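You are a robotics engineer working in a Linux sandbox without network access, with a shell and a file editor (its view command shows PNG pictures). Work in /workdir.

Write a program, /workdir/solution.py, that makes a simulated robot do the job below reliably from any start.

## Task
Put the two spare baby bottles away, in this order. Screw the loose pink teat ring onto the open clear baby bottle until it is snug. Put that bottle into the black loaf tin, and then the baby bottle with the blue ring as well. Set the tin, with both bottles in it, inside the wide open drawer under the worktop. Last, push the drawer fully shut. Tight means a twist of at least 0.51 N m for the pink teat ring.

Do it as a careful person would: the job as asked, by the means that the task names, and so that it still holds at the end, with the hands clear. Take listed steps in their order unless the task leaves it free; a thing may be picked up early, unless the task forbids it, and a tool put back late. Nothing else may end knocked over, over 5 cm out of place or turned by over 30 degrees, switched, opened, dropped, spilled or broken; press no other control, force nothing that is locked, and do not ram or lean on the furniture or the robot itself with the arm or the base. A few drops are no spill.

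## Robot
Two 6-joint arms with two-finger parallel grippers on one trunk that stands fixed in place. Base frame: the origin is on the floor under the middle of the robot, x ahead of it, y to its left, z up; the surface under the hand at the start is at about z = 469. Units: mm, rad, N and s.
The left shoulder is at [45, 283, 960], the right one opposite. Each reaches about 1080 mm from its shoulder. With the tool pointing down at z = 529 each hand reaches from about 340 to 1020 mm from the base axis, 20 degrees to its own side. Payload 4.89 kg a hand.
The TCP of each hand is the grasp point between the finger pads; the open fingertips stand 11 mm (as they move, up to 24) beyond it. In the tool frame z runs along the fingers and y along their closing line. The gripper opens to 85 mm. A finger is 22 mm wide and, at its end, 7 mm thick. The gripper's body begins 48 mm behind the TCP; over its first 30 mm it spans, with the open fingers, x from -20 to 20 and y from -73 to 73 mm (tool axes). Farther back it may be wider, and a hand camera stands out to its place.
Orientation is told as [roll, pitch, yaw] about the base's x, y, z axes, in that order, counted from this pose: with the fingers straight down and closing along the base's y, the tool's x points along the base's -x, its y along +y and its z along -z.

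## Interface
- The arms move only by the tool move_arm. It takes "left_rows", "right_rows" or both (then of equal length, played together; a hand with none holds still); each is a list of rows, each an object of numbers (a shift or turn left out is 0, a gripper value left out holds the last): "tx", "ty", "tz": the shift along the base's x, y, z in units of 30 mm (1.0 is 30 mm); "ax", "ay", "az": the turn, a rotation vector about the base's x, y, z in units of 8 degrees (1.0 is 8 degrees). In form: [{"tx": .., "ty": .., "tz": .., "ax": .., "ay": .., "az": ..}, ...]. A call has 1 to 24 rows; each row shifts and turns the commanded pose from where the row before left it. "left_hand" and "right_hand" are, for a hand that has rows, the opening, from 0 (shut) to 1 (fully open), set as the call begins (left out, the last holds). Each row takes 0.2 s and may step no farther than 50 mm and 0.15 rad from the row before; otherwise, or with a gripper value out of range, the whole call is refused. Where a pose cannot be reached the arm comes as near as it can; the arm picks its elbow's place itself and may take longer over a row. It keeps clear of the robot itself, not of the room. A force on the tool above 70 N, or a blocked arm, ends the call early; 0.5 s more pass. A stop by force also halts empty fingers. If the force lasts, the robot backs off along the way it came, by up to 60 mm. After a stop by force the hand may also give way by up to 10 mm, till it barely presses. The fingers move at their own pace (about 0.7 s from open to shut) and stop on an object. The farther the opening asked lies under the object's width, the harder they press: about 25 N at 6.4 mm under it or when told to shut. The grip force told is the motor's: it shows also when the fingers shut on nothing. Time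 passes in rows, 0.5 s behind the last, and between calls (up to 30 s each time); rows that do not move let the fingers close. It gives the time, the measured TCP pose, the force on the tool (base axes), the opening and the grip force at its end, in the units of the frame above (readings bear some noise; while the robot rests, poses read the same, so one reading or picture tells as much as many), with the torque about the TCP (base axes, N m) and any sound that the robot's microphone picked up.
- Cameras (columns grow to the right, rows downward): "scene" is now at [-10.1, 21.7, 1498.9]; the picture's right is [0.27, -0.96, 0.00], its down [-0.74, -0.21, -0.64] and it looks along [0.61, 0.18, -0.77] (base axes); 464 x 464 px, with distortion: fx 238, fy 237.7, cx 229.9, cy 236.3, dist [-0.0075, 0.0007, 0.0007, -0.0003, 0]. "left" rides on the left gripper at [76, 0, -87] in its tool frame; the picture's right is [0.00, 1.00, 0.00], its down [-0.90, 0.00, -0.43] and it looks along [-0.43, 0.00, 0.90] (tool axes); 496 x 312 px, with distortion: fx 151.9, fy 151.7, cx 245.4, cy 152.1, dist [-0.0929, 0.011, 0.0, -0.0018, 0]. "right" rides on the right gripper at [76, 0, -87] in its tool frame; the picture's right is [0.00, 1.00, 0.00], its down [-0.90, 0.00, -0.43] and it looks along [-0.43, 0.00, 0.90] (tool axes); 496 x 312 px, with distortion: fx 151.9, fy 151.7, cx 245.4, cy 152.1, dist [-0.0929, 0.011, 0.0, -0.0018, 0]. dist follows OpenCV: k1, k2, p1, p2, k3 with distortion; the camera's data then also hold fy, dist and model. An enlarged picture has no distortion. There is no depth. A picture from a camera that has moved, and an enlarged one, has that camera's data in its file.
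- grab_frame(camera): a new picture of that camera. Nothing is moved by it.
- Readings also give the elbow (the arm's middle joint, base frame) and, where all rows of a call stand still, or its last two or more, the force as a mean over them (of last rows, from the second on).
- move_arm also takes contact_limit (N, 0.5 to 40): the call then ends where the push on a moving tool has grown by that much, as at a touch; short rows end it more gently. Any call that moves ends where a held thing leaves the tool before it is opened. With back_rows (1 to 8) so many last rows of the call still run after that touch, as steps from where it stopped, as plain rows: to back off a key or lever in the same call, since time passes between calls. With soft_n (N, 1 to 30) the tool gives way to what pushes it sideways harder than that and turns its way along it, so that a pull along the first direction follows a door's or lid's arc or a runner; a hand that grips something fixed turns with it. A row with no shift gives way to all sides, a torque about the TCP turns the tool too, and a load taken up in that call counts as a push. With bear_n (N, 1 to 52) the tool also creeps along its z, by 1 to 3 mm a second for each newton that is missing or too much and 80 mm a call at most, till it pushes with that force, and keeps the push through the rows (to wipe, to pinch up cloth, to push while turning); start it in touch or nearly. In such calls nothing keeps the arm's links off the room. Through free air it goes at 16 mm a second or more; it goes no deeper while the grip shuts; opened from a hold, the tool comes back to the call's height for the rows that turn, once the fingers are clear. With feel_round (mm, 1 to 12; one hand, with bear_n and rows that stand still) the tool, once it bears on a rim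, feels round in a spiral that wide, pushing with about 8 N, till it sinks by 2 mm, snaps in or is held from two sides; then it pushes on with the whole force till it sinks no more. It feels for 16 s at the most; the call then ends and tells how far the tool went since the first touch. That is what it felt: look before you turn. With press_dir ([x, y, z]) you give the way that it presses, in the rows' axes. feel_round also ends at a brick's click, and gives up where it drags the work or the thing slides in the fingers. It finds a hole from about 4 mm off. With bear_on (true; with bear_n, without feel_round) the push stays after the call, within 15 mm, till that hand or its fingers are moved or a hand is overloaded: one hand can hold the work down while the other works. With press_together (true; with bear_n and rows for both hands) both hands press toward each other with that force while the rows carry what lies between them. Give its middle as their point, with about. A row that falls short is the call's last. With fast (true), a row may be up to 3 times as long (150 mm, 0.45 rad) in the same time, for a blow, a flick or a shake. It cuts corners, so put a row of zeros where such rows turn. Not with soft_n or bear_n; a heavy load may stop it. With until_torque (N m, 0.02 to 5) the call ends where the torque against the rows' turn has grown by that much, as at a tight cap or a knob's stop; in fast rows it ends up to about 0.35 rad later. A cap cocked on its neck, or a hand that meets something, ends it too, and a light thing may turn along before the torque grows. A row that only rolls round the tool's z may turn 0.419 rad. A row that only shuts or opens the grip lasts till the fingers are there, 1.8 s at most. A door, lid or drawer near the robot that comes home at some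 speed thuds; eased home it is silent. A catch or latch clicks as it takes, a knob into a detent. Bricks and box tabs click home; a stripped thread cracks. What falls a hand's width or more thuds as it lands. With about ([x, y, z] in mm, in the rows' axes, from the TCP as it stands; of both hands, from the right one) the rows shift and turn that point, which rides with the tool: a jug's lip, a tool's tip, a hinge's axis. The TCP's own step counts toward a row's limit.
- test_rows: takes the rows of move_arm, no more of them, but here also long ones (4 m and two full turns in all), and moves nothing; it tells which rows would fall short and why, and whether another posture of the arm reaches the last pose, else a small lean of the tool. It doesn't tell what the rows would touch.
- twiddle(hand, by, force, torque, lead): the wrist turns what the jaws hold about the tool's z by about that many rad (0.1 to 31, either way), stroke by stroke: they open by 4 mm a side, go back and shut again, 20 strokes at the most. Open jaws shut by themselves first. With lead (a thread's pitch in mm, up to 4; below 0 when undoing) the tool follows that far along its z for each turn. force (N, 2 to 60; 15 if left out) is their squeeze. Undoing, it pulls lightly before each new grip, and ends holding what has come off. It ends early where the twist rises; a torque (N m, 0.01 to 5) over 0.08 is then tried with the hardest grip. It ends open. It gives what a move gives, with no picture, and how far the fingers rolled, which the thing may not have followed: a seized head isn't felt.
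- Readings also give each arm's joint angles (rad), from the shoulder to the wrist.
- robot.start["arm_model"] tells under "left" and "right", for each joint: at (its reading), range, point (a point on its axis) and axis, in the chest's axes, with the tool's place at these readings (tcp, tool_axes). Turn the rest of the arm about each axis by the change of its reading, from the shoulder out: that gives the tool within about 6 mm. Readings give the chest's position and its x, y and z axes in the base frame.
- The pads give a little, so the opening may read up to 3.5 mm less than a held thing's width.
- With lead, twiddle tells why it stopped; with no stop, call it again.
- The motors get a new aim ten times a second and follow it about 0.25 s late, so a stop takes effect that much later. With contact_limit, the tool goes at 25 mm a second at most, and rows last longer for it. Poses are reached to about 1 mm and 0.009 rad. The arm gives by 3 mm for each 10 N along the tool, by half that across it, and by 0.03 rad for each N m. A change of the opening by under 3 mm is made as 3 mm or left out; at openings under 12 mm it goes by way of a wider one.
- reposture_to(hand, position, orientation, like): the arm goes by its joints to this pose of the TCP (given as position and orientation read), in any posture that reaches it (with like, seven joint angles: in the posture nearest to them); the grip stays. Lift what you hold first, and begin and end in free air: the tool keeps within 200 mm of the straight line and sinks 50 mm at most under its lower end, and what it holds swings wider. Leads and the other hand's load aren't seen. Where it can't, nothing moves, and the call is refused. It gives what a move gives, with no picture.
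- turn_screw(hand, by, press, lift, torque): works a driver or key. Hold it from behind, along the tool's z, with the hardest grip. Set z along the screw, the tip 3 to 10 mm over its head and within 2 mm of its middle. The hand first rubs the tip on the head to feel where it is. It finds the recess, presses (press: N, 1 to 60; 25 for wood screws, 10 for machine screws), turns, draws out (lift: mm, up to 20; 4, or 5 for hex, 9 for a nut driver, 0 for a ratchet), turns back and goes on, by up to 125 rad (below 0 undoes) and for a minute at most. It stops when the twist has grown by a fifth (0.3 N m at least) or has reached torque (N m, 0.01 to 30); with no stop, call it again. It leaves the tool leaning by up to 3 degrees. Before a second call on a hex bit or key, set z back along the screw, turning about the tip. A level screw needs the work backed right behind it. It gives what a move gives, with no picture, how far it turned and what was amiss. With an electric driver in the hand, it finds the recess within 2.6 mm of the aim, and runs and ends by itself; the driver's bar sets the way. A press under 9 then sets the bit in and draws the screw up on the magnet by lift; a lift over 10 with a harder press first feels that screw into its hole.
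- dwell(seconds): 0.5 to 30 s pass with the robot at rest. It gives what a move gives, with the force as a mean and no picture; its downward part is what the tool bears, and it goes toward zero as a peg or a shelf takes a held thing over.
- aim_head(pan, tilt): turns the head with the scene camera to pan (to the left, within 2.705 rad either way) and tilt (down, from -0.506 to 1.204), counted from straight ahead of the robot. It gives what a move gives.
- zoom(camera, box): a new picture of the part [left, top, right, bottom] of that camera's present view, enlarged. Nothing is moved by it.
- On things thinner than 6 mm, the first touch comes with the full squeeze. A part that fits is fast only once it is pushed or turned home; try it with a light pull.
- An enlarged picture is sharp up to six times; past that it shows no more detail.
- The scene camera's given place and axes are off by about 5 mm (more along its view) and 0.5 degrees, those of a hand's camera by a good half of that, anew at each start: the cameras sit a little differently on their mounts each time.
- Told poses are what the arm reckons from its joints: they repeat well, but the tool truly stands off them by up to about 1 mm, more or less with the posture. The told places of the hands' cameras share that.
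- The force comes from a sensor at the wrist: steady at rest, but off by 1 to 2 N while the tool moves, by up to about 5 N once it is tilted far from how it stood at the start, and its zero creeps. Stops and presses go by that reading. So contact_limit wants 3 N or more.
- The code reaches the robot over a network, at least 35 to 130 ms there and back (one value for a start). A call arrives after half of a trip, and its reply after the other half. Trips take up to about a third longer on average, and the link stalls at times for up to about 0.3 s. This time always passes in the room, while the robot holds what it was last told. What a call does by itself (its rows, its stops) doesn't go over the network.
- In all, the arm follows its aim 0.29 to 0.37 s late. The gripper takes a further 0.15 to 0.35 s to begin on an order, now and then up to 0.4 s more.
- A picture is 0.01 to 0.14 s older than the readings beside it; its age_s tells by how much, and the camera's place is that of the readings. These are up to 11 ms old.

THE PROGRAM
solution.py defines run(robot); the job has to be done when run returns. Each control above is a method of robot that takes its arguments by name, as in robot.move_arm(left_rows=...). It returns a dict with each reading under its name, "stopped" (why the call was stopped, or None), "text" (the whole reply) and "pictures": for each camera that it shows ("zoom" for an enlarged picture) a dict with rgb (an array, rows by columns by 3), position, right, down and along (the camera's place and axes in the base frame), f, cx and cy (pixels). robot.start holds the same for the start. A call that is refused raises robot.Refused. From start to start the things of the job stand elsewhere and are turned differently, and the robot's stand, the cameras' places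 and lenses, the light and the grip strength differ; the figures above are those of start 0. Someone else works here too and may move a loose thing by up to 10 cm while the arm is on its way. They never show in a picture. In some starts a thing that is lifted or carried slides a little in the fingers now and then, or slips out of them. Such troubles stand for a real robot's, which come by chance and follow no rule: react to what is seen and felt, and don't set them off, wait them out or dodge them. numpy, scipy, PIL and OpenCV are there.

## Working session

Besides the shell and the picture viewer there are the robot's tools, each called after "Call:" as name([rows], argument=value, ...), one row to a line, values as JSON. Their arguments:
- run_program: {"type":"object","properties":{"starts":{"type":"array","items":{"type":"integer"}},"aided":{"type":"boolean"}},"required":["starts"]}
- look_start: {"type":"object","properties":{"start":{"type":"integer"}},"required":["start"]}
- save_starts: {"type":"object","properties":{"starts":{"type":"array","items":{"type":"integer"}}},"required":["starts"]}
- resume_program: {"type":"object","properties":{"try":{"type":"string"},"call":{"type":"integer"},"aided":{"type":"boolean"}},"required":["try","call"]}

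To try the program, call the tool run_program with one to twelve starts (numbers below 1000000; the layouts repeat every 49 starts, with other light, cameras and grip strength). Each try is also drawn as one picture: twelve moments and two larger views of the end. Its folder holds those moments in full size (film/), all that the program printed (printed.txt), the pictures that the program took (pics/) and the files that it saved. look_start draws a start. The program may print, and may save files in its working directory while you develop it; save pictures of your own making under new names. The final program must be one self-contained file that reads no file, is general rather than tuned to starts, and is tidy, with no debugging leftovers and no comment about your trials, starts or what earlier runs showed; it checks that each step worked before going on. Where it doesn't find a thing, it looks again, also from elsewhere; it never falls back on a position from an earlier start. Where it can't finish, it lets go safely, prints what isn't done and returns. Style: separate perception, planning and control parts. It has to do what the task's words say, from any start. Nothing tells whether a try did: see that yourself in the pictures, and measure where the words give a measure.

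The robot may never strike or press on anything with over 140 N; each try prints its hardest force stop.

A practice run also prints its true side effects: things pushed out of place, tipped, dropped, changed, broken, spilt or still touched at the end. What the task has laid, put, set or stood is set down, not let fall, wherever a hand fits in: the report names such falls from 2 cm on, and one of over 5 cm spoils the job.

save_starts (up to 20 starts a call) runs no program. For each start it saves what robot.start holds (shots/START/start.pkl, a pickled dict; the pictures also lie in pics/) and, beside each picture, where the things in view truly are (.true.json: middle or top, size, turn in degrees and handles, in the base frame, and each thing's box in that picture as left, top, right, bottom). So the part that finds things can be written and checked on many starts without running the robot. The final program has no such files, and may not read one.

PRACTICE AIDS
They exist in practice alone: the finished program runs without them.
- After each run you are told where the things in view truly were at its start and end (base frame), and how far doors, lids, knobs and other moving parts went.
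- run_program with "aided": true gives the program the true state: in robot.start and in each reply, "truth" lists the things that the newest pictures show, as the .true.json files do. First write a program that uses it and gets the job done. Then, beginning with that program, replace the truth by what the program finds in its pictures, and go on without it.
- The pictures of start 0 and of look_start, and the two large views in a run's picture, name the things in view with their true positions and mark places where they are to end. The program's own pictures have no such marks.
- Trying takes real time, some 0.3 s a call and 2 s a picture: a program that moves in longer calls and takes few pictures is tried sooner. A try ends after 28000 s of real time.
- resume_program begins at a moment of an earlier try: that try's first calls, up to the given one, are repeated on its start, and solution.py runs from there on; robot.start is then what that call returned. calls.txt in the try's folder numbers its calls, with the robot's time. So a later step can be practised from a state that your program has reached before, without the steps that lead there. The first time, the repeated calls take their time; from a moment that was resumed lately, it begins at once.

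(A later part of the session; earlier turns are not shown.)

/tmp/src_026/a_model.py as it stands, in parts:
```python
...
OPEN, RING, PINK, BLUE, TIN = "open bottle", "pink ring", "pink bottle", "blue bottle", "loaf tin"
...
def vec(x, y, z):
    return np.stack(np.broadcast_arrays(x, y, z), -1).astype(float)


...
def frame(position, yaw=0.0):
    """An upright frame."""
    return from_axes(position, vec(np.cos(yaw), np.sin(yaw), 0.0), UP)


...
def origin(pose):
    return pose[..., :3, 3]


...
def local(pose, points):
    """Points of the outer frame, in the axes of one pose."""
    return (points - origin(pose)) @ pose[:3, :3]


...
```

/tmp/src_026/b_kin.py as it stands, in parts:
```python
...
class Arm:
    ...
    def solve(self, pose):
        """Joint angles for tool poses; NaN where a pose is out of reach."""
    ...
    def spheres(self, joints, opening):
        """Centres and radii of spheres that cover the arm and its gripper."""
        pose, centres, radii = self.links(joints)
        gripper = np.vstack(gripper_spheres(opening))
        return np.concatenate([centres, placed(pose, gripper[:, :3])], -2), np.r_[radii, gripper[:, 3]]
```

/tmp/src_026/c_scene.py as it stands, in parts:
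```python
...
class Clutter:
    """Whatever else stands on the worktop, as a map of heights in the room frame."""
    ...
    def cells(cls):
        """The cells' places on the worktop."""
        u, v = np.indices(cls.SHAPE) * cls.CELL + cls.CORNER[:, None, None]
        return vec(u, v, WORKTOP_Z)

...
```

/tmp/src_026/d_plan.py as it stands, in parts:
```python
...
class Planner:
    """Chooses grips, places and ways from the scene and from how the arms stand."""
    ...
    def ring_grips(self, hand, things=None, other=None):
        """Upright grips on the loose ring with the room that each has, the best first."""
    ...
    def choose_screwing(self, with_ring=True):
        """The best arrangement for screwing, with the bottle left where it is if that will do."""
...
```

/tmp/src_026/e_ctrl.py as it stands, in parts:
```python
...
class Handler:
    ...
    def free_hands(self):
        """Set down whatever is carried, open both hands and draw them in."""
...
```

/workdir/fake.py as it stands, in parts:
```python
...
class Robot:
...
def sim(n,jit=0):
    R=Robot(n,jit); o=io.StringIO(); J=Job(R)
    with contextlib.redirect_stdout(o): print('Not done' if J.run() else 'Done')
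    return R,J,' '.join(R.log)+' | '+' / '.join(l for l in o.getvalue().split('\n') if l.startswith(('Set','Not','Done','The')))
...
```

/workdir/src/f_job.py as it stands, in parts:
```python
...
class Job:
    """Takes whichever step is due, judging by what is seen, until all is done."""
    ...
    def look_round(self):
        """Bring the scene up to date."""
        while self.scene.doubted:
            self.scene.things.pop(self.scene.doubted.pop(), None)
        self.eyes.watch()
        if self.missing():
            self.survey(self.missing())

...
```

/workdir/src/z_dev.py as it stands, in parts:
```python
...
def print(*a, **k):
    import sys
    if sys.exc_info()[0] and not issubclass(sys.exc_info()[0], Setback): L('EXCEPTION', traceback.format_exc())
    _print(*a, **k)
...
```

```bash
cd /workdir; cat src/d_plan.py
```

```text
# ======================================================================================
# Planning
# ======================================================================================

ENOUGH_ROOM = 35.0             # more clearance than this earns nothing
LEAST_ROOM = 4.0
CLUTTER_SLACKS = (0.0, 15.0)
TRAVEL_ROOMS = (24.0, 12.0, 6.0)
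STANDOFF = 75.0                # last straight stretch to a grip
HOVER_Z = 1112.0               # from here the hand clears everything that may have been moved
HOVER_STYLES = ((55, 0, 0), (55, 14, 40), (0, 0, 25), (0, 28, 70))     # least pitch, lean, pull toward the base
LIFT = 18.0
LIFT_OVER_TIN = TIN_HEIGHT + 26.0
HOLD_PITCH, HOLD_HEIGHT = math.radians(25.0), 57.0
RING_GRIP_Z = 23.0
NECK_LOOK_Z = WORKTOP_Z + BOTTLE_HEIGHT + 45.0
HEADINGS = np.radians(np.arange(-180.0, 180.0, 10.0))

# Opening on the way in, and the opening that the thing gives when it is gripped.
JAWS = {OPEN: (80.0, 58.0), RING: (76.0, 52.0), PINK: (76.0, 52.0), BLUE: (76.0, 52.0), TIN: (40.0, 8.5)}


def box(name, pose, u, v, z):
    """A named block, given by its spans in an upright frame."""
    spans = np.array([u, v, z], float)
    return name, pose @ frame(spans.mean(1)), (spans[:, 1] - spans[:, 0]) / 2


def box_distance(pose, half, points):
    outside = np.abs(local(pose, points)) - half
    return length(np.maximum(outside, 0)) + np.minimum(outside.max(-1), 0)


def furniture(room, pushed):
    """The kitchen and the robot's stand as blocks, with the drawer pushed in by so much."""
    wide, drawer, base = (-3000, 3000), room @ frame(vec(pushed, 0, 0)), np.eye(4)
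    return [
        box("worktop", room, (WORKTOP_EDGE_U, WALL_U), wide, (870, WORKTOP_Z - 8)),
        box("cupboards", room, (FRONTS_U, WALL_U), wide, (0, 880)),
        box("wall", room, (WALL_U, 1500), wide, (0, 2500)),
        box("wall cupboards", room, (WALL_CUPBOARD_U, WALL_U), wide, (WALL_CUPBOARD_Z, 2500)),
        box("upper handles", room, (UPPER_HANDLE_U - 7, FRONTS_U), wide, (UPPER_HANDLE_Z - 8, UPPER_HANDLE_Z + 8)),
        box("left handles", room, (UPPER_HANDLE_U - 7, FRONTS_U), (PANEL_HALF + 50, 3000), (0, 860)),
        box("right handles", room, (UPPER_HANDLE_U - 7, FRONTS_U), (-3000, -PANEL_HALF - 50), (0, 860)),
        box("panel", drawer, (PANEL_OUT_U, PANEL_IN_U), (-PANEL_HALF, PANEL_HALF), (420, DRAWER_TOP_Z)),
        box("handle", drawer, (HANDLE_U - 7, PANEL_OUT_U), (-HANDLE_HALF, HANDLE_HALF), (HANDLE_Z - 8, HANDLE_Z + 8)),
        box("drawer floor", drawer, (PANEL_IN_U, DRAWER_BACK_U), (-DRAWER_HALF, DRAWER_HALF), (420, DRAWER_FLOOR_Z - 8)),
        box("left side", drawer, (PANEL_IN_U, DRAWER_BACK_U), (DRAWER_HALF - 5, DRAWER_HALF + 20), (420, DRAWER_TOP_Z)),
        box("right side", drawer, (PANEL_IN_U, DRAWER_BACK_U), (-DRAWER_HALF - 20, 5 - DRAWER_HALF), (420, DRAWER_TOP_Z)),
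        box("stand", base, (-125, 165), (-555, 555), (760, 800)),
        box("column", base, (-60, 100), (-80, 80), (0, 800)),
        box("neck", base, (-125, -45), (-40, 40), (800, 1450)),
        box("head", base, (-150, 40), (-90, 90), (1420, 1620)),
    ]


class Space:
    """Measures the room that one arm, its gripper and its load have among the obstacles."""

    def __init__(self, arm, opening, boxes, balls, clutter, slack, load=None, touching=()):
        self.arm, self.boxes, self.balls, self.touching = arm, boxes, balls, touching
        self.clutter, self.slack = clutter, slack
        wrist, hand = gripper_spheres(opening)
        near = hand if load is None else np.vstack([hand, load])
        self.carried = np.vstack([wrist, near])
        self.may_touch = len(near)

    def at_joints(self, joints):
        room = self.arm.leeway(joints)
        reached = room > 0
        if reached.any():
            room[reached] = np.minimum(room[reached], self._gaps(joints[reached]))
        return room

    def at_poses(self, poses):
        return self.at_joints(self.arm.solve(poses))

    def along(self, ways):
        """The least room on each of a batch of ways (N, S, 4, 4), up to what is enough."""
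        joints = self.arm.solve(ways)
        room = self.arm.leeway(joints).min(-1)
        room[np.nan_to_num(np.abs(np.diff(joints, axis=-2))).max((-1, -2), initial=0) > 2.0] = -999.0
        usable = room > 0
        if usable.any():
            room[usable] = self.at_joints(joints[usable]).min(-1)
        return np.minimum(room, ENOUGH_ROOM)

    def approaches(self, grips, standoff=STANDOFF):
        """For each grip the way in that has most room, and that room."""
        ways = way_in(grips, standoff, self.arm.base, HOVER_STYLES[0])
        room = self.along(ways)
        at_grip = np.minimum(self.at_poses(grips), ENOUGH_ROOM)
        for style in HOVER_STYLES[1:]:
            tight = np.flatnonzero((room < at_grip - 3) & (at_grip > -50))
            if len(tight) == 0:
                break
            others = way_in(grips[tight], standoff, self.arm.base, style)
            gain = self.along(others) - room[tight]
            ways[tight[gain > 3]] = others[gain > 3]
            room[tight[gain > 3]] += gain[gain > 3]
        return ways, room

    def _gaps(self, joints):
        pose, links, link_radii = self.arm.links(joints)
        carried = placed(pose, self.carried[:, :3])
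        centres, radii = np.concatenate([links, carried], 1), np.r_[link_radii, self.carried[:, 3]]
        gaps = [(self.clutter.distance(centres) - radii).min(1) + self.slack]
        for name, block, half in self.boxes:
            part = self._part(name)
            gaps.append((box_distance(block, half, centres[:, part]) - radii[part]).min(1))
        for name, balls in self.balls:
            part = self._part(name)
            gaps.append(ball_gaps(centres[:, part], radii[part], balls[:, :3], balls[:, 3]))
        gaps.append(ball_gaps(carried, self.carried[:, 3], links[:, :17], link_radii[:17]))
        return np.min(gaps, 0)

    def _part(self, name):
        return slice(-self.may_touch if name in self.touching else None)


def ball_gaps(centres, radii, others, other_radii):
    """The least gap between spheres (N, K) and other spheres (M) or (N, M)."""
    squares = (dot(centres, centres)[..., None] + dot(others, others)[..., None, :]
               - 2 * centres @ np.swapaxes(others, -1, -2))
    return (np.sqrt(np.maximum(squares, 0)) - radii[:, None] - other_radii).min((1, 2), initial=np.inf)


def gap_to(name, poses, spheres):
    """The gap between a thing at each of the poses and some spheres."""
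    own = thing_spheres(name)
    return ball_gaps(placed(poses, own[:, :3]), own[:, 3], spheres[:, :3], spheres[:, 3])


def best_first(bounds, evaluate, wanted=6, chunk=150, budget=9000):
    """Indices of the best candidates; evaluate(indices) is dear and never exceeds the bounds."""
    order = np.argsort(-bounds, kind="stable")
    order = order[np.isfinite(bounds[order])][:budget]
    values = np.empty(0)
    for start in range(0, len(order), chunk):
        if len(values) >= wanted and np.sort(values)[-wanted] >= bounds[order[start]]:
            break
        values = np.r_[values, evaluate(order[start:start + chunk])]
    return [order[k] for k in np.argsort(-values, kind="stable")[:wanted] if np.isfinite(values[k])]


def acceptable(room, least=LEAST_ROOM):
    return np.where(room >= least, room, -np.inf)


def connect(start, end, room_at, draw_vias, scale):
    """Closely spaced states from start to end, by the shortest clear way with up to two corners.

    The clearance asked for eases off near ends that have less. Returns None if there is no way.
    """
    at_ends = room_at(np.array([start, end])) - 2.0

    def states_of(corners):
        pieces = [np.linspace(a, b, 2 + int(length((b - a) * scale) / 20))[1:] for a, b in zip(corners, corners[1:])]
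        return np.vstack([start[None]] + pieces)

    def is_clear(states, wanted):
        needed = np.minimum.reduce([np.full(len(states), wanted)] + [
            room + 0.1 * length((states - state) * scale) for room, state in zip(at_ends, (start, end))])
        return bool((room_at(states) >= needed).all())

    for wanted in TRAVEL_ROOMS:
        if is_clear(direct := states_of([start, end]), wanted):
            return direct
        vias = draw_vias(700)
        vias = vias[room_at(vias) >= wanted]
        ways = [[start, via, end] for via in vias] + [[start, a, b, end] for a, b in zip(vias, np.roll(vias, 1, 0))]
        ways.sort(key=lambda corners: length(np.diff(corners, axis=0) * scale).sum())
        for corners in ways[:400]:
            if is_clear(states := states_of(corners), wanted):
                return states
    return None


def pitched(poses, heading, angle):
    """The poses turned about their own level axes so that what points along heading dips by the angle."""
    result = poses.copy()
    result[:, :3, :3] = Rotation.from_rotvec(np.cross(UP, heading) * angle[:, None]).as_matrix() @ poses[:, :3, :3]
    return result


def way_in(grips, standoff, base, style):
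    """Poses (N, 6, 4, 4) down to each grip from a hover, where the hand stops to look."""
    least_pitch, lean, pull = math.radians(style[0]), math.radians(style[1]), style[2]
    pitch = np.arcsin(np.clip(-grips[:, 2, 2], -1, 1))
    standoff = np.clip((HOVER_Z - 20 - grips[:, 2, 3]) / np.maximum(np.sin(pitch), 0.1), 0, standoff)
    near = backed(grips, standoff)
    ahead, outward = unit(grips[:, :3, 2] * [1, 1, 0]), unit((origin(grips) - base) * [1, 1, 0])
    steeper = np.maximum(least_pitch - pitch, 0)
    hover = pitched(pitched(near, ahead, steeper), outward, -np.clip(pitch - math.radians(40.0), 0, lean))
    rise = np.maximum(HOVER_Z - near[:, 2, 3], 0)[:, None] * UP - 170 * steeper[:, None] * ahead - pull * outward
    way = np.stack([shifted(hover, rise), shifted(hover, rise * 0.6), shifted(near, rise * 0.15), near,
                    backed(grips, standoff / 2), grips], 1)
    low = grips[:, 2, 3] < DRAWER_TOP_Z
    way[low, :3] = shifted(near[low, None], np.array([1.0, 0.45, 0.2])[:, None] * (rise[low] * UP)[:, None])
    return way


def round_grips(foot, styles):
    """Grips from all sides on an upright round thing; a style is (pitch, height, inset, penalty)."""
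    style, heading, side = combinations(np.arange(len(styles)), HEADINGS, (1, -1))
    pitch, height, inset, penalty = np.array(styles, float)[style].T
    keep = (side > 0) | (pitch < 89)
    grips = backed(tool_frame(foot + height[:, None] * UP, heading, np.radians(pitch), side), inset)
    return grips[keep], penalty[keep]


def wall_grips(loaded):
    """Grips on the tin's wall in the tin's frame; a style is (lean along the wall, depth).

    A loaded tin is taken by a long side's middle, and so deep that it may slide a little.
    """
    styles = [(0, 32)] if loaded else [(0, 32), (0, 12), (0, -13)] + [
        (sign * lean, depth) for lean, depth in ((20, 20), (38, 10), (50, 8), (15, -13), (30, -12)) for sign in (1, -1)]
    quarter, along, style, side = combinations(
        (1, 3) if loaded else range(4), (0,) if loaded else (0, -0.55, 0.55), np.arange(len(styles)), (1, -1))
    lean, depth = (np.array(styles)[style] * [math.radians(1.0), 1.0]).T
    # How far the tool has to tilt outward, and to stand in from the rim, for the tin to hang level.
    tilt, inset = np.radians(np.interp(depth, (-13, 8, 16, 32), (44, 22, 17, 13)))[:, None], np.interp(depth, (8, 16), (3.25, 5.5))
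    outward = vec(np.cos(quarter * math.pi / 2), np.sin(quarter * math.pi / 2), 0.0)
    lengthwise = np.cross(UP, outward)
    reach, half_wall = (np.where(quarter % 2, a, b) for a, b in (TIN_HALF[::-1], TIN_HALF))
    inward = -outward * np.sin(tilt) - UP * np.cos(tilt)
    cos, sin = np.cos(lean)[:, None], np.sin(lean)[:, None]
    z, x = cos * inward + sin * lengthwise, (cos * lengthwise - sin * inward) * side[:, None]
    flange = outward * (reach - inset)[:, None] + lengthwise * (along * half_wall)[:, None] + (TIN_HEIGHT - 1) * UP
    penalty = 6 * np.abs(lean) + 8 * np.abs(along) + 3 * (quarter % 2 == 0) + 0.2 * (32 - depth) + 14 * (depth < 0)
    return backed(from_axes(flange, x, z), -depth), penalty


def grips_on(name, pose, loaded=False):
    """All the ways to take a thing: tool poses, and how much less each is liked."""
    if name == TIN:
        grips, penalty = wall_grips(loaded)
        return pose @ grips, penalty
    band = RING_TIGHT_Z + BAND_HEIGHT / 2
    styles = {
        OPEN: [(35, 64, 5, 0), (45, 72, 5, 1), (25, 57, 4, 2), (55, 77, 6, 3)],
        RING: [(90, RING_GRIP_Z, 0, 0), (70, 15, 11, 4), (55, 15, 12, 8)],
    }.get(name, [(90, band + 1, 9, 0), (75, band + 1, 9, 1), (60, band + 2, 8, 2), (45, band + 2, 7, 4), (30, band + 1, 6, 7)])
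    return round_grips(origin(pose), styles)


@dataclass
class Screwing:
    """Who holds the bottle where and how, and who turns the ring."""
    holder: str
    screwer: str
    spot: np.ndarray
    hold: np.ndarray
    heading: float


@dataclass
class Push:
    """One straight push on the drawer's front, from the touch on."""
    hand: str
    touch: np.ndarray
    stroke: float


class Planner:
    """Chooses grips, places and ways from the scene and from how the arms stand."""

    def __init__(self, scene, body):
        self.scene, self.body, self.arms = scene, body, body.arms
        self.random = np.random.default_rng(0)
        self.slack = 0.0       # how much of the clutter map's generous outline may be used up

    # ---- obstacles

    def space(self, hand, opening, load=None, touching=(), things=None, other=None, travelling=False, pushed=None):
        """The obstacles for one hand; things and other stand in for how all stands now."""
        scene, other_hand = self.scene, HANDS[hand == "left"]
        boxes = furniture(scene.room, scene.pushed if pushed is None else pushed)
        boxes.append(box("other base", frame(self.arms[other_hand].base), (-65, 65), (-65, 65), (-170, 70)))
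        if travelling:
            boxes.append(box("things", scene.room, (WORKTOP_EDGE_U, WALL_U), (-3000, 3000), (WORKTOP_Z, HOVER_Z - 55)))
        if other is None:
            other = self.body.spheres(other_hand)
        balls = [("other arm", other)]
        for name, pose in (scene.things if things is None else things).items():
            if name == TIN:
                boxes.append((TIN, pose @ frame(UP * TIN_HEIGHT / 2), np.r_[TIN_HALF, TIN_HEIGHT / 2]))
            else:
                balls.append((name, moved_spheres(pose, thing_spheres(name))))
        return Space(self.arms[hand], opening, boxes, balls, scene.clutter, self.slack, load, touching)

    def without(self, *names):
        return {name: pose for name, pose in self.scene.things.items() if name not in names}

    def room_for(self, name, poses, ignored=()):
        """The room that a thing would have all round it at places on the worktop."""
        own = thing_spheres(name)
        centres = placed(poses, own[:, :3])
        gaps = [(self.scene.clutter.distance(centres) - own[:, 3]).min(1),
                (local(self.scene.room, centres)[..., 0] - own[:, 3]).min(1) - WORKTOP_EDGE_U + 25]
< truncated lines 302-408 >
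...ms[hand]
        joints, first = arm.solve(tools), arm.solve(grip)
        swing = arm.sense * (joints[:, 0] - first[0]) - turn
        unwound = np.abs(np.nan_to_num(arm.sense * (joints[:, 5] - first[5]) - swing)) < 2.5
        cost = np.where(unwound, costs[index] + 3 * np.abs(turn), np.inf)
        carrying, rise = self.carrying_space(hand, name, grip), self.lifts(name, goals[0])[1]
        leaving = self.taking_space(hand, name, self.without(*self.scene.with_contents(name)))
        lowest = rise if self.scene.over_tin(goals[0]) and name != TIN else 0.0
        heights = np.linspace(lowest, rise, 2 + int((rise - lowest) / 50))
        values = {}

        def evaluate(chosen):
            down = shifted(tools[chosen, None], heights[:, None] * UP)
            room = np.minimum(carrying.along(down), leaving.approaches(tools[chosen])[1])
            values.update(zip(chosen, acceptable(room) - cost[chosen]))
            return [values[k] for k in chosen]

        bounds = acceptable(np.minimum(arm.leeway(joints), ENOUGH_ROOM)) - cost
        return [(values[k], ends[k], turn[k]) for k in best_first(bounds, evaluate, wanted, chunk=40, budget=600)]

    def carry(self, hand, name, grip, goals, costs):
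        """For a thing in this grip: the goal it will stand at and the way there, or None."""
        start = self.scene.things[name]
        for _, goal, turn in self.placings(hand, name, grip, goals, costs):
            way = self.carrying_way(self.carrying_space(hand, name, grip), np.linalg.inv(start) @ grip,
                                    start, goal, turn, self.lifts(name, goal), [0] if name == TIN else [0, 0, 0, 40, 90, 150, 190])
            if way is not None:
                return goal, way
        return None

    def choose_grip(self, name, places):
        """The hand and grip that best bring a thing to one of the places, or None; the slack stays as it was needed."""
        for self.slack in CLUTTER_SLACKS:
            goals, costs = places()
            if len(goals) and (choice := self.best_grip(name, goals, costs)):
                return choice
        return None

    def best_grip(self, name, goals, costs):
        grips, penalty = grips_on(name, self.scene.things[name], loaded=bool(self.scene.contents(name)))
        hands = np.repeat(HANDS, len(grips))
        grips, penalty = np.concatenate([grips, grips]), np.tile(penalty, 2)
        room = np.concatenate([self.taking_space(hand, name).approaches(grips[hands == hand])[1] for hand in HANDS])
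        twist = np.concatenate([np.abs(self.arms[hand].solve(grips[hands == hand])[:, 4:] - [math.pi / 2, 0]) @ [4, 1]
                                for hand in HANDS])
        in_reach = np.concatenate([np.full(len(grips) // 2, length(origin(goals) - self.arms[hand].base).min() < 1100)
                                   for hand in HANDS])
        bounds = np.where(in_reach, acceptable(room) - penalty - np.nan_to_num(twist), -np.inf)

        def evaluate(chosen):
            found = [self.placings(hands[k], name, grips[k], goals, costs, wanted=1) for k in chosen]
            return [bounds[k] + best[0][0] - ENOUGH_ROOM + costs.min() if best else -np.inf for k, best in zip(chosen, found)]

        for k in best_first(bounds, evaluate, wanted=4, chunk=8, budget=120):
            if self.carry(hands[k], name, grips[k], goals, costs):
                return str(hands[k]), grips[k]
        return None

    # ---- places

    def free_spots(self, name, hands, lane=None):
        """Free places near the worktop's edge that all these hands reach with ease, and their costs."""
        points = self.worktop_points((70, 100, 130, 170), 30.0)
        far = np.max([length(points - self.arms[hand].base) for hand in hands], 0)
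        room = self.room_for(name, frame(points))
        if lane is not None:
            room = np.minimum(room, gap_to(name, frame(points), lane) + 10)
        cost = 0.1 * np.maximum(far - 750, 0) + 0.2 * np.maximum(90 - room, 0) + 0.01 * length(points - origin(self.scene.things[name]))
        chosen = [k for k in np.argsort(cost) if room[k] > 40][:30]
        return frame(points[chosen]), cost[chosen]

    def spare_places(self, name, hand):
        """Places where a hand can put a thing aside, and their costs."""
        return self.tin_stations() if name == TIN else self.free_spots(name, [hand])

    def slots(self, name):
        """The places in the tin that are left for a bottle, and their costs."""
        slots = self.scene.things[TIN] @ frame(vec([-TIN_SLOT, TIN_SLOT], 0.0, TIN_FLOOR_Z))
        for other in self.scene.contents(TIN):
            if other != name:
                return slots[[np.argmax(length(origin(slots) - origin(self.scene.things[other])))]], np.zeros(1)
        # The first bottle leaves the nearer place to the arm that will bring the second.
        second = origin(self.scene.things.get(BLUE, self.scene.things[TIN]))
        far = length(origin(slots) - min((arm.base for arm in self.arms.values()), key=lambda base: length(base - second)))
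        return slots, 0.15 * (far.max() - far)

    def drawer_places(self):
        """Places for the tin on the drawer's floor, and their costs."""
        u, v, yaw = combinations(np.arange(-130.0, 30.0, 25.0), np.arange(-240.0, 241.0, 60.0), np.radians(np.arange(0, 180, 15.0)))
        places = self.scene.room @ frame(vec(u, v, DRAWER_FLOOR_Z), yaw)
        corners = local(self.scene.room, placed(places, vec(*combinations((-1, 1), (-1, 1)), 0.0) * np.r_[TIN_HALF, 0]))
        inside = ((corners[..., 0].min(1) > PANEL_IN_U + 35) & (corners[..., 0].max(1) < UPPER_HANDLE_U - 35)
                  & (np.abs(corners[..., 1]).max(1) < DRAWER_HALF - 40))
        away = np.abs(v - local(self.scene.room, origin(self.scene.things[TIN]))[1])
        return places[inside], (0.02 * np.abs(v) + 0.01 * away)[inside]

    def loading_room(self, places):
        """How well the tin, once filled, could be lifted from each of the places."""
        grips = (places[:, None] @ wall_grips(loaded=True)[0]).reshape(-1, 4, 4)
        spaces = [self.taking_space(hand, TIN, self.without(TIN, PINK, BLUE)) for hand in HANDS]
        room = [np.minimum(space.approaches(grips)[1], space.at_poses(shifted(grips, LIFT * UP))) for space in spaces]
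        return np.max(room, 0).reshape(len(places), -1).max(1)

    def tin_stations(self):
        """Places near the tin where it can be filled and lifted with ease, and their costs."""
        tin = self.scene.things[TIN]
        points = self.worktop_points(np.arange(80, 300, 30), 40.0)
        index, yaw = combinations(np.arange(len(points)), yaw_of(tin) + np.radians(np.arange(-90, 90, 15.0)))
        places = frame(points[index], yaw)
        cost = 0.04 * length(origin(places) - origin(tin))
        room = self.room_for(TIN, places, ignored=self.scene.contents(TIN))
        cost += 0.2 * np.maximum(80 - room, 0)
        chosen = best_first(np.where(room > 40, -cost, -np.inf), wanted=120,
                            evaluate=lambda k: np.where(self.loading_room(places[k]) >= ENOUGH_ROOM, -cost[k], -np.inf))
        return places[chosen], cost[chosen]

    def tin_lane(self):
        """Spheres that cover the tin and the arm on their way to a station if no bottle stood about, or None."""
        planner = Planner(replace(self.scene, things=self.without(PINK, BLUE)), self.body)
        if (choice := planner.choose_grip(TIN, planner.tin_stations)) is None:
            return None
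        hand, grip = choice
        arm, load = self.arms[hand], self.load_of(TIN, grip)
        carried = planner.carry(hand, TIN, grip, *planner.tin_stations())
        if carried is None:
            return None
        way = np.concatenate([planner.taking_space(hand, TIN).approaches(grip[None])[0][0], carried[1]])
        return np.vstack([np.column_stack(arm.spheres(joints, JAWS[TIN][0])) for joints in arm.solve(way)]
                         + [moved_spheres(pose, load) for pose in carried[1]])

    # ---- screwing

    def bottle(self):
        """The name that the bottle for the pink ring goes by just now."""
        return OPEN if OPEN in self.scene.things else PINK

    @staticmethod
    def holds(spots, heading):
        return backed(tool_frame(spots + HOLD_HEIGHT * UP, heading, np.full(np.shape(heading), HOLD_PITCH)), 2.0)

    def sweep(self, hand, spots, z):
        """Upright tool poses over the spots, through half a turn of the wrist: (N, 5, 4, 4)."""
        arm = self.arms[hand]
        reach = (spots - arm.base)[..., :2]
        swing = np.arctan2(reach[..., 1], reach[..., 0]) - arm.sense * np.arcsin(np.minimum(arm.wrist_offset / length(reach), 1))
        heading = swing[..., None] + np.linspace(-math.pi / 2, math.pi / 2, 5)
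        return tool_frame((spots * [1, 1, 0] + z * UP)[..., None, :], heading, np.full(heading.shape, math.pi / 2))

    def ring_grips(self, hand, things=None, other=None):
        """Upright grips on the loose ring with the room that each has, the best first."""
        foot = origin(self.scene.things[RING])
        grips = self.sweep(hand, foot, foot[2] + RING_GRIP_Z)
        grips = np.concatenate([grips, turned(grips[:-1], foot, math.pi / 8)])
        room = self.taking_space(hand, RING, things, other).approaches(grips)[1]
        order = np.argsort(-(room - np.nan_to_num(np.abs(self.arms[hand].solve(grips)[:, 5]))))
        return grips[order], room[order]

    def choose_screwing(self, with_ring=True):
        """The best arrangement for screwing, with the bottle left where it is if that will do."""
        here = origin(self.scene.things[self.bottle()])
        spots = np.vstack([here, self.worktop_points((50, 65, 85, 110, 140), 25.0)])
        room = self.room_for(self.bottle(), frame(spots))
        depth = local(self.scene.room, spots)[:, 0] - WORKTOP_EDGE_U
        cost = 8 + 0.02 * length(spots - here) + 0.15 * np.maximum(90 - depth, 0) + 0.2 * np.maximum(80 - room, 0)
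        cost = np.r_[0.0, np.where(room > 35, cost, np.inf)[1:]]
        index, heading = combinations(np.arange(len(spots)), HEADINGS)
        options = []
        for holder, screwer in (HANDS, HANDS[::-1]):
            tops = np.concatenate([self.sweep(screwer, spots, HOVER_Z - 15)[:, 2:3], self.sweep(screwer, spots, NECK_LOOK_Z),
                                   self.sweep(screwer, spots, WORKTOP_Z + RING_TIGHT_Z + RING_GRIP_Z)[:, ::-1]], 1)
            top_room = self.space(screwer, FULL_OPENING, things=self.without(OPEN, RING, PINK)).along(tops)
            holds = self.holds(spots[index], heading)
            leeway = np.minimum(self.arms[holder].leeway(self.arms[holder].solve(holds)), top_room[index])
            facing = np.arctan2(*(spots - self.arms[holder].base).T[1::-1])
            price = cost[index] + 4 * np.abs(wrap(heading - facing[index]))
            values = {}

            def evaluate(chosen):
                least = np.minimum(leeway[chosen], self.holding_space(holder).approaches(holds[chosen])[1])
                for k, value in zip(chosen, least):
                    if value >= LEAST_ROOM:
                        value = min(value, self.sharing_room(holder, holds[k], screwer, tops[index[k]], spots[index[k]], with_ring))
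                    values[k] = float(acceptable(value)) - price[k]
                return [values[k] for k in chosen]

            for k in best_first(acceptable(leeway) - price, evaluate, wanted=8, chunk=20, budget=500):
                options.append((values[k], Screwing(holder, screwer, spots[index[k]], holds[k], heading[k])))
        return [option for _, option in sorted(options, key=lambda pair: -pair[0])]

    def holding_space(self, hand):
        """The obstacles for the holding hand; its camera is meant to pass just over the worktop."""
        space = self.space(hand, JAWS[OPEN][0], things=self.without(OPEN, PINK))
        space.boxes = [(name, shifted(pose, -20 * UP) if name == "worktop" else pose, half) for name, pose, half in space.boxes]
        return space

    def sharing_room(self, holder, hold, screwer, tops, spot, with_ring):
        """The room that the screwing arm has beside the holding arm."""
        arm = self.arms[holder]
        joints = arm.solve(hold)
        links = np.column_stack(arm.links(joints)[1:])
        room = self.space(screwer, FULL_OPENING, things={}, other=links).along(tops[None])[0] + 10
        if with_ring:
            whole = np.column_stack(arm.spheres(joints, JAWS[OPEN][1]))
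            room = min(room, self.ring_grips(screwer, {**self.scene.things, OPEN: frame(spot)}, whole)[1][0])
        return room

    # ---- the drawer

    def choose_push(self):
        """The push on the drawer's front that takes it farthest, or None."""
        scene, left = self.scene, DRAWER_TRAVEL - self.scene.pushed
        v, heading, pitch = combinations(np.arange(-420.0, 421.0, 60.0), np.radians(np.arange(-180, 180, 15.0)), np.radians([90, 75, 60, 48, 36]))
        keep = (np.abs(heading) < 0.8) | (pitch > 1.5)
        v, heading, pitch = v[keep], heading[keep], pitch[keep]
        tools = tool_frame(np.zeros(3), heading, pitch)
        tips = placed(tools, vec(*combinations((-11, 11), (-7, 7)), tip_length(0)))
        height = np.interp(pitch, [0.9, 1.5], [660, 688])
        tools = scene.room @ shifted(tools, vec(PANEL_OUT_U + scene.pushed - tips[..., 0].max(1), v, height - tips[..., 2].mean(1)))
        inward = scene.room[:3, 0]
        strokes = np.linspace(0, left, 2 + int(left / 25))
        best, best_value = None, -np.inf
        for hand in HANDS:
            room = self.space(hand, 0.0, things={}, touching=("panel",)).along(self.way_to_push(tools))
            reached = np.where(room >= 15, 0.0, -np.inf)
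            for stroke in strokes[1:]:
                going = np.flatnonzero(reached >= stroke - strokes[1] - 1)
                space = self.space(hand, 0.0, things={}, touching=("panel", "cupboards"), pushed=scene.pushed + stroke)
                now = space.at_poses(shifted(tools[going], stroke * inward))
                going, now = going[now >= 15], now[now >= 15]
                reached[going], room[going] = stroke, np.minimum(room[going], now)
            value = (0.1 * np.minimum(reached, 280) + 40 * (reached >= left - 1) + room
                     - 0.12 * np.abs(v) - 3 * np.abs(heading) + np.where(reached > 0, 0, -np.inf))
            k = np.argmax(value)
            if value[k] > best_value:
                best, best_value = Push(hand, tools[k], reached[k]), value[k]
        return best

    def way_to_push(self, touches):
        """Poses from above down to just before the drawer's front."""
        inward, back = self.scene.room[:3, 0], -touches[..., :3, 2] * [1, 1, 0]
        steps = [(0.45, 230), (0.45, 140), (0.3, 60), (0.0, 0)]
        return np.stack([shifted(touches, 100 * share * back + rise * UP - 20 * inward) for share, rise in steps] + [touches], -3)
```

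```bash
cd /workdir; sed -n 296,410p src/d_plan.py; for r in 023_start120 026_start316 026_start365 023_start134 026_start330 026_start379; do echo $r; grep -E "take " runs/$r/log.txt | cut -c1-60 | xargs; done
```

```text
    def room_for(self, name, poses, ignored=()):
        """The room that a thing would have all round it at places on the worktop."""
        own = thing_spheres(name)
        centres = placed(poses, own[:, :3])
        gaps = [(self.scene.clutter.distance(centres) - own[:, 3]).min(1),
                (local(self.scene.room, centres)[..., 0] - own[:, 3]).min(1) - WORKTOP_EDGE_U + 25]
        return np.min(gaps + [gap_to(name, poses, self.scene.spheres(besides=[name, *ignored]))], 0)

    def worktop_points(self, depths, step):
        u, v = combinations(WORKTOP_EDGE_U + np.asarray(depths), np.arange(-1200.0, 1200.0, step))
        points = placed(self.scene.room, vec(u, v, WORKTOP_Z))
        return points[np.min([length(points - arm.base) for arm in self.arms.values()], 0) < 1050]

    # ---- ways

    def free_way(self, hand, goal, load=None):
        """Tool poses that bring a hand to the goal, above everything on the worktop."""
        arm = self.arms[hand]
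        space = self.space(hand, FULL_OPENING, load=load, travelling=True)
        start, end = self.body.joints(hand), arm.solve(goal)

        def draw_vias(count):
            spread = self.random.uniform(0.1, 0.7, (count, 1)) * [0.8, 0.8, 1.0, 1.0, 0.5, 0.3]
            return start + self.random.uniform(0, 1, (count, 1)) * (end - start) + self.random.normal(size=(count, 6)) * spread

        joints = None if arm.leeway(end) <= 0 else connect(
            start, end, space.at_joints, draw_vias, np.array([800, 800, 550, 260, 240, 100.0]))
        return None if joints is None else arm.pose(joints)

    def carrying_way(self, space, hold, start, goal, turn, lift, hops):
        """Tool poses that lift a thing and carry it, upright, to above its goal; on the way it may rise by one of the hops."""
        yaw = yaw_of(start)
        first, last = np.r_[origin(start) + lift[0] * UP, yaw], np.r_[origin(goal) + lift[1] * UP, yaw + turn]

        def poses_of(states):
            return frame(states[:, :3], states[:, 3]) @ hold

        def draw_vias(count):
            vias = first + self.random.uniform(0, 1, (count, 1)) * (last - first)
            vias += self.random.normal(size=(count, 4)) * self.random.uniform(0, 1, (count, 1)) * [160, 160, 0, 0.4]
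            vias[:, 2] = max(first[2], last[2]) + self.random.choice(hops, count)
            return vias

        states = connect(first, last, lambda states: space.at_poses(poses_of(states)), draw_vias, np.array([1, 1, 1.5, 200.0]))
        return None if states is None else poses_of(states)

    def way_up(self, hand):
        """Poses that take an empty hand from where it is to above everything, backing out first if that helps."""
        pose, opening = self.body.pose(hand), self.body.opening(hand)
        near = [name for name, thing in self.scene.things.items() if length(origin(thing) - origin(pose)) < 170]
        space = self.space(hand, opening, touching=("worktop", "drawer floor", "panel"), things=self.without(*near))
        options = [space.approaches(pose[None], standoff)[0][0, 4::-1] for standoff in (STANDOFF, STANDOFF / 2, 0.0)]
        return options[np.argmax(np.minimum(space.along(np.array(options)), 10) + [2, 1, 0])]

    def look_poses(self, hand, target, distance, dip):
        """Tool poses whose camera looks at the target about so, the best first."""
        arm = self.arms[hand]
        bearing = math.atan2(*(target - arm.base)[1::-1])
        heading, far, steep = combinations(bearing + np.radians(np.arange(-60, 61, 10.0)),
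                                           distance * np.array([1, 0.8, 1.25, 1.5, 1.9]), dip + np.radians([0, -10, 10, -20]))
        sight = vec(np.cos(heading) * np.cos(steep), np.sin(heading) * np.cos(steep), -np.sin(steep))
        poses = tool_frame(target - far[:, None] * sight, heading, steep + CAMERA_TILT - math.radians(17))
        poses = poses @ frame(-CAMERA_IN_TOOL)
        room = self.space(hand, FULL_OPENING, travelling=True).along(poses[:, None])
        value = (acceptable(room, 20) - 25 * np.abs(np.log(far / distance)) - 15 * np.abs(steep - dip)
                 - 5 * np.abs(wrap(heading - yaw_of(self.scene.room))))
        return [poses[k] for k in np.argsort(-value)[:4] if np.isfinite(value[k])]

    def rest_poses(self, hand):
        """Poses that keep a hand drawn in on its own side, the best first."""
        arm = self.arms[hand]
        outward, far, high = combinations(np.radians(np.arange(-10, 71, 10.0)), (380, 440), (1200, 1270, 1340))
        heading = -arm.sense * outward
        poses = tool_frame(arm.base * [1, 1, 0] + vec(far * np.cos(heading), far * np.sin(heading), high),
                           heading, np.full(len(far), math.pi / 2))
        room = self.space(hand, FULL_OPENING, travelling=True).at_poses(poses)
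        value = acceptable(np.minimum(room, 70), 20) - 30 * np.abs(outward - 0.4) - 0.05 * high
        return [poses[k] for k in np.argsort(-value)[:4] if np.isfinite(value[k])]

    # ---- taking and setting down

    def load_of(self, name, grip):
        """Spheres that cover a gripped thing and what is in it, in tool axes."""
        return np.vstack([moved_spheres(np.linalg.inv(grip) @ self.scene.things[part], thing_spheres(part))
                          for part in self.scene.with_contents(name)])

    def carrying_space(self, hand, name, grip):
        return self.space(hand, JAWS[name][1], load=self.load_of(name, grip), touching=("worktop", "drawer floor"),
                          things=self.without(*self.scene.with_contents(name)))

    def taking_space(self, hand, name, things=None, other=None):
        return self.space(hand, JAWS[name][0], touching=(name, "worktop", "drawer floor"), things=things, other=other)

    def lifts(self, name, goal):
        """How much a thing rises at the start, and how high it arrives over its goal."""
        start, sinks = self.scene.things[name], goal[2, 3] < DRAWER_TOP_Z
        if name == TIN:
            clear = [LIFT if sinks else 6.0] * 2
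        else:
            clear = [LIFT_OVER_TIN if self.scene.over_tin(pose) else LIFT for pose in (start, goal)]
        return [max(WORKTOP_Z + height - pose[2, 3], 0.0) for height, pose in zip(clear, (start, goal))]

    def placings(self, hand, name, grip, goals, costs, wanted=3):
        """The best ways to set a gripped thing at one of the goals, as (value, goal, turn)."""
        start = self.scene.things[name]
        if name == TIN:
            index, half_turns = combinations(np.arange(len(goals)), (-2, -1, 0, 1, 2))
            turn = wrap(yaw_of(goals)[index] - yaw_of(start)) + math.pi * half_turns
        else:
            index, turn = combinations(np.arange(len(goals)), np.radians(np.arange(-90, 91, 10.0)))
        ends = frame(origin(goals)[index], yaw_of(start) + turn)
        tools = ends @ np.linalg.inv(start) @ grip
        arm = self.arms[hand]
        joints, first = arm.solve(tools), arm.solve(grip)
        swing = arm.sense * (joints[:, 0] - first[0]) - turn
023_start120
34.9 take right open bottle p35 slack 0.0 97.1 take right open bottle p25 slack 0.0 141.1 take left pink ring p90 slack 0.0 238.0 take left loaf tin p39 slack 15.0 284.3 take left pink bottle p45 slack 0.0 337.7 take right blue bottle p45 slack 0.0 389.2 take left loaf tin p77 slack 0.0
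026_start316
35.9 take right open bottle p35 slack 0.0 92.3 take right open bottle p25 slack 0.0 112.6 take right open bottle p35 slack 0.0 162.6 take right open bottle p25 slack 0.0 200.5 take left pink ring p90 slack 0.0 292.5 take left pink bottle p90 slack 0.0 345.6 take left loaf tin p47 slack 0.0 391.6 take left pink bottle p60 slack 0.0 444.3 take right blue bottle p30 slack 0.0 496.7 take left loaf tin p77 slack 0.0
026_start365
35.5 take right open bottle p35 slack 0.0 92.2 take right open bottle p25 slack 0.0 131.7 take left pink ring p90 slack 0.0 225.7 take left loaf tin p39 slack 0.0 269.6 take left pink bottle p45 slack 0.0 320.1 take right blue bottle p30 slack 0.0 371.0 take left loaf tin p77 slack 0.0
023_start134
33.0 take right open bottle p35 slack 0.0 89.5 take right open bottle p25 slack 0.0 128.9 take left pink ring p90 slack 0.0 227.2 take left blue bottle p45 slack 0.0 273.4 take left loaf tin p44 slack 15.0 317.5 take left pink bottle p45 slack 0.0 369.8 take right blue bottle p45 slack 0.0 423.7 take left loaf tin p77 slack 0.0
026_start330
34.3 take right open bottle p35 slack 0.0 92.3 take right open bottle p25 slack 0.0 133.5 take left pink ring p90 slack 0.0 233.9 take left blue bottle p60 slack 0.0 279.1 take left loaf tin p44 slack 15.0 337.2 take right pink bottle p45 slack 0.0 389.8 take left blue bottle p45 slack 0.0 440.4 take left loaf tin p77 slack 0.0
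026_start379
34.3 take right open bottle p35 slack 0.0 69.8 take right open bottle p35 slack 0.0 123.8 take right open bottle p25 slack 0.0 165.7 take left pink ring p90 slack 0.0 260.7 take left blue bottle p60 slack 0.0 309.1 take left loaf tin p46 slack 15.0 359.1 take right pink bottle p60 slack 0.0 410.8 take left blue bottle p60 slack 0.0 464.7 take left loaf tin p77 slack 0.0
```

```bash
cd /workdir; cat > t_22.py <<'E'
import os; os.environ['MM']='3'
exec(open('fake.py').read().split("if __name__")[0])
_cs=Planner.choose_screwing
def cs(self,with_ring=True):
    t=time.time(); o=_cs(self,with_ring); R=self.scene.room
    print('choose',with_ring,len(o),f'{time.time()-t:.0f}s',{n:local(R,origin(p))[:2].round().tolist() for n,p in self.scene.things.items()},[(x.holder,local(R,x.spot)[:2].round().tolist(),round(math.degrees(x.heading))) for x in o[:4]],file=sys.stderr)
    return o
Planner.choose_screwing=cs
R,J,o=sim(int(sys.argv[1])); print(o); print({h:local(R.room,a.base).round() for h,a in R.b.arms.items()})
E
OMP_NUM_THREADS=1 python3 t_22.py 22
```

```text
Ll Lr pr:rp70r35 pr:rp70r35 pr:rp70r35 | Not done
{'left': array([-50., 575., 960.]), 'right': array([-644.,  -19.,  960.])}choose True 0 7s {'loaf tin': [564.0, -167.0], 'blue bottle': [257.0, -537.0], 'pink ring': [230.0, 60.0], 'open bottle': [368.0, -100.0]} []
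choose False 8 0s {'loaf tin': [564.0, -167.0], 'blue bottle': [257.0, -537.0], 'pink ring': [230.0, 60.0], 'open bottle': [368.0, -100.0]} [('right', [211.0, -75.0], 40), ('right', [211.0, -75.0], 50), ('right', [211.0, -75.0], 30), ('right', [211.0, -50.0], 40)]
choose True 0 8s {'loaf tin': [564.0, -167.0], 'blue bottle': [257.0, -537.0], 'pink ring': [246.0, 120.0], 'open bottle': [368.0, -100.0]} []
choose False 8 0s {'loaf tin': [564.0, -167.0], 'blue bottle': [257.0, -537.0], 'pink ring': [246.0, 120.0], 'open bottle': [368.0, -100.0]} [('right', [231.0, -25.0], 40), ('right', [231.0, -25.0], 50), ('right', [231.0, -25.0], 30), ('right', [231.0, -25.0], 60)]
choose True 0 7s {'loaf tin': [564.0, -167.0], 'blue bottle': [257.0, -537.0], 'pink ring': [246.0, 120.0], 'open bottle': [368.0, -100.0]} []
choose False 8 0s {'loaf tin': [564.0, -167.0], 'blue bottle': [257.0, -537.0], 'pink ring': [246.0, 120.0], 'open bottle': [368.0, -100.0]} [('right', [231.0, -25.0], 40), ('right', [231.0, -25.0], 50), ('right', [231.0, -25.0], 30), ('right', [231.0, -25.0], 60)]
```

```bash
cd /workdir; cat > t_22b.py <<'E'
import os; os.environ['MM']='1'
exec(open('fake.py').read().split("if __name__")[0])
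R=Robot(22,0); J=Job(R); J.handler.free_hands(); J.look_round(); P=J.planner; S=J.scene
plan=P.choose_screwing(False)[0]; arm=P.arms[plan.holder]; holder=np.column_stack(arm.spheres(arm.solve(plan.hold),58))
S.things[OPEN]=frame(plan.spot)
for slack in (0,15):
  P.slack=slack
  print('v   ',*[f'{v:4d}' for v in range(-30,450,30)])
  for u in (186,201,216,230,246,276):
    row=[]
    for v in range(-30,450,30):
        S.things[RING]=frame(origin(S.room@frame(vec(u,v,910)))); row.append(P.ring_grips(plan.screwer,S.things,holder)[1][0])
    print(u,'',*[f'{r:4.0f}' for r in row])
h=S.clutter.heights; c=Clutter.cells()
for v in range(-60,600,30):
    k=(np.abs(c[...,1]-v)<3)&(h>0); print(v, c[...,0][k].min() if k.any() else None, h[k].max() if k.any() else None,end=' | ')
E
OMP_NUM_THREADS=1 python3 t_22b.py
```

```text
v     -30    0   30   60   90  120  150  180  210  240  270  300  330  360  390  420
186   -19   -9   10    7   -3   -1    9   17   29   35   35   35   34   35   35   35
201   -13   -3   17   -0  -13  -11   -1    7   19   32   23   20   19   20   25   25
216   -14    5   15   -8  -25  -21  -16   -3    9   19    9    5    4    5   10   10
230    -6   13    9  -10  -35  -31  -26  -13   -1    6   -4   -9  -11   -5   -5   -1
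246     2   15    6  -18  -46  -46  -36  -25  -16   -6  -19  -20  -20  -17  -16  -16
276    -6   -5   -9  -31  -36  -46  -46  -41  -36  -27  -45  -45  -45  -40  -45  -40
v     -30    0   30   60   90  120  150  180  210  240  270  300  330  360  390  420
186   -19   -9   10   22   12   14   24   32   35   35   35   35   35   35   35   35
201   -13   -3   17   15    2    4   14   22   34   35   35   35   34   35   35   35
216   -14    5   23    7  -10   -6   -1   12   24   34   24   20   19   20   25   25
230    -6   13   24    5  -20  -16  -11    2   14   21   11    6    4   10   10   14
246     2   20   21   -3  -31  -31  -21  -10   -1    9   -4   -5   -5   -2   -1   -1
276     9   10    6  -16  -21  -31  -31  -26  -21  -12  -30  -30  -30  -25  -30  -25
-60 None None | -30 None None | 0 431.0 400.0 | 30 351.0 400.0 | 60 356.0 400.0 | 90 361.0 400.0 | 120 361.0 400.0 | 150 366.0 400.0 | 180 361.0 400.0 | 210 361.0 400.0 | 240 366.0 400.0 | 270 276.0 400.0 | 300 271.0 400.0 | 330 271.0 400.0 | 360 276.0 400.0 | 390 276.0 400.0 | 420 281.0 400.0 | 450 286.0 400.0 | 480 296.0 400.0 | 510 296.0 400.0 | 540 301.0 400.0 | 570 311.0 400.0 | 
```

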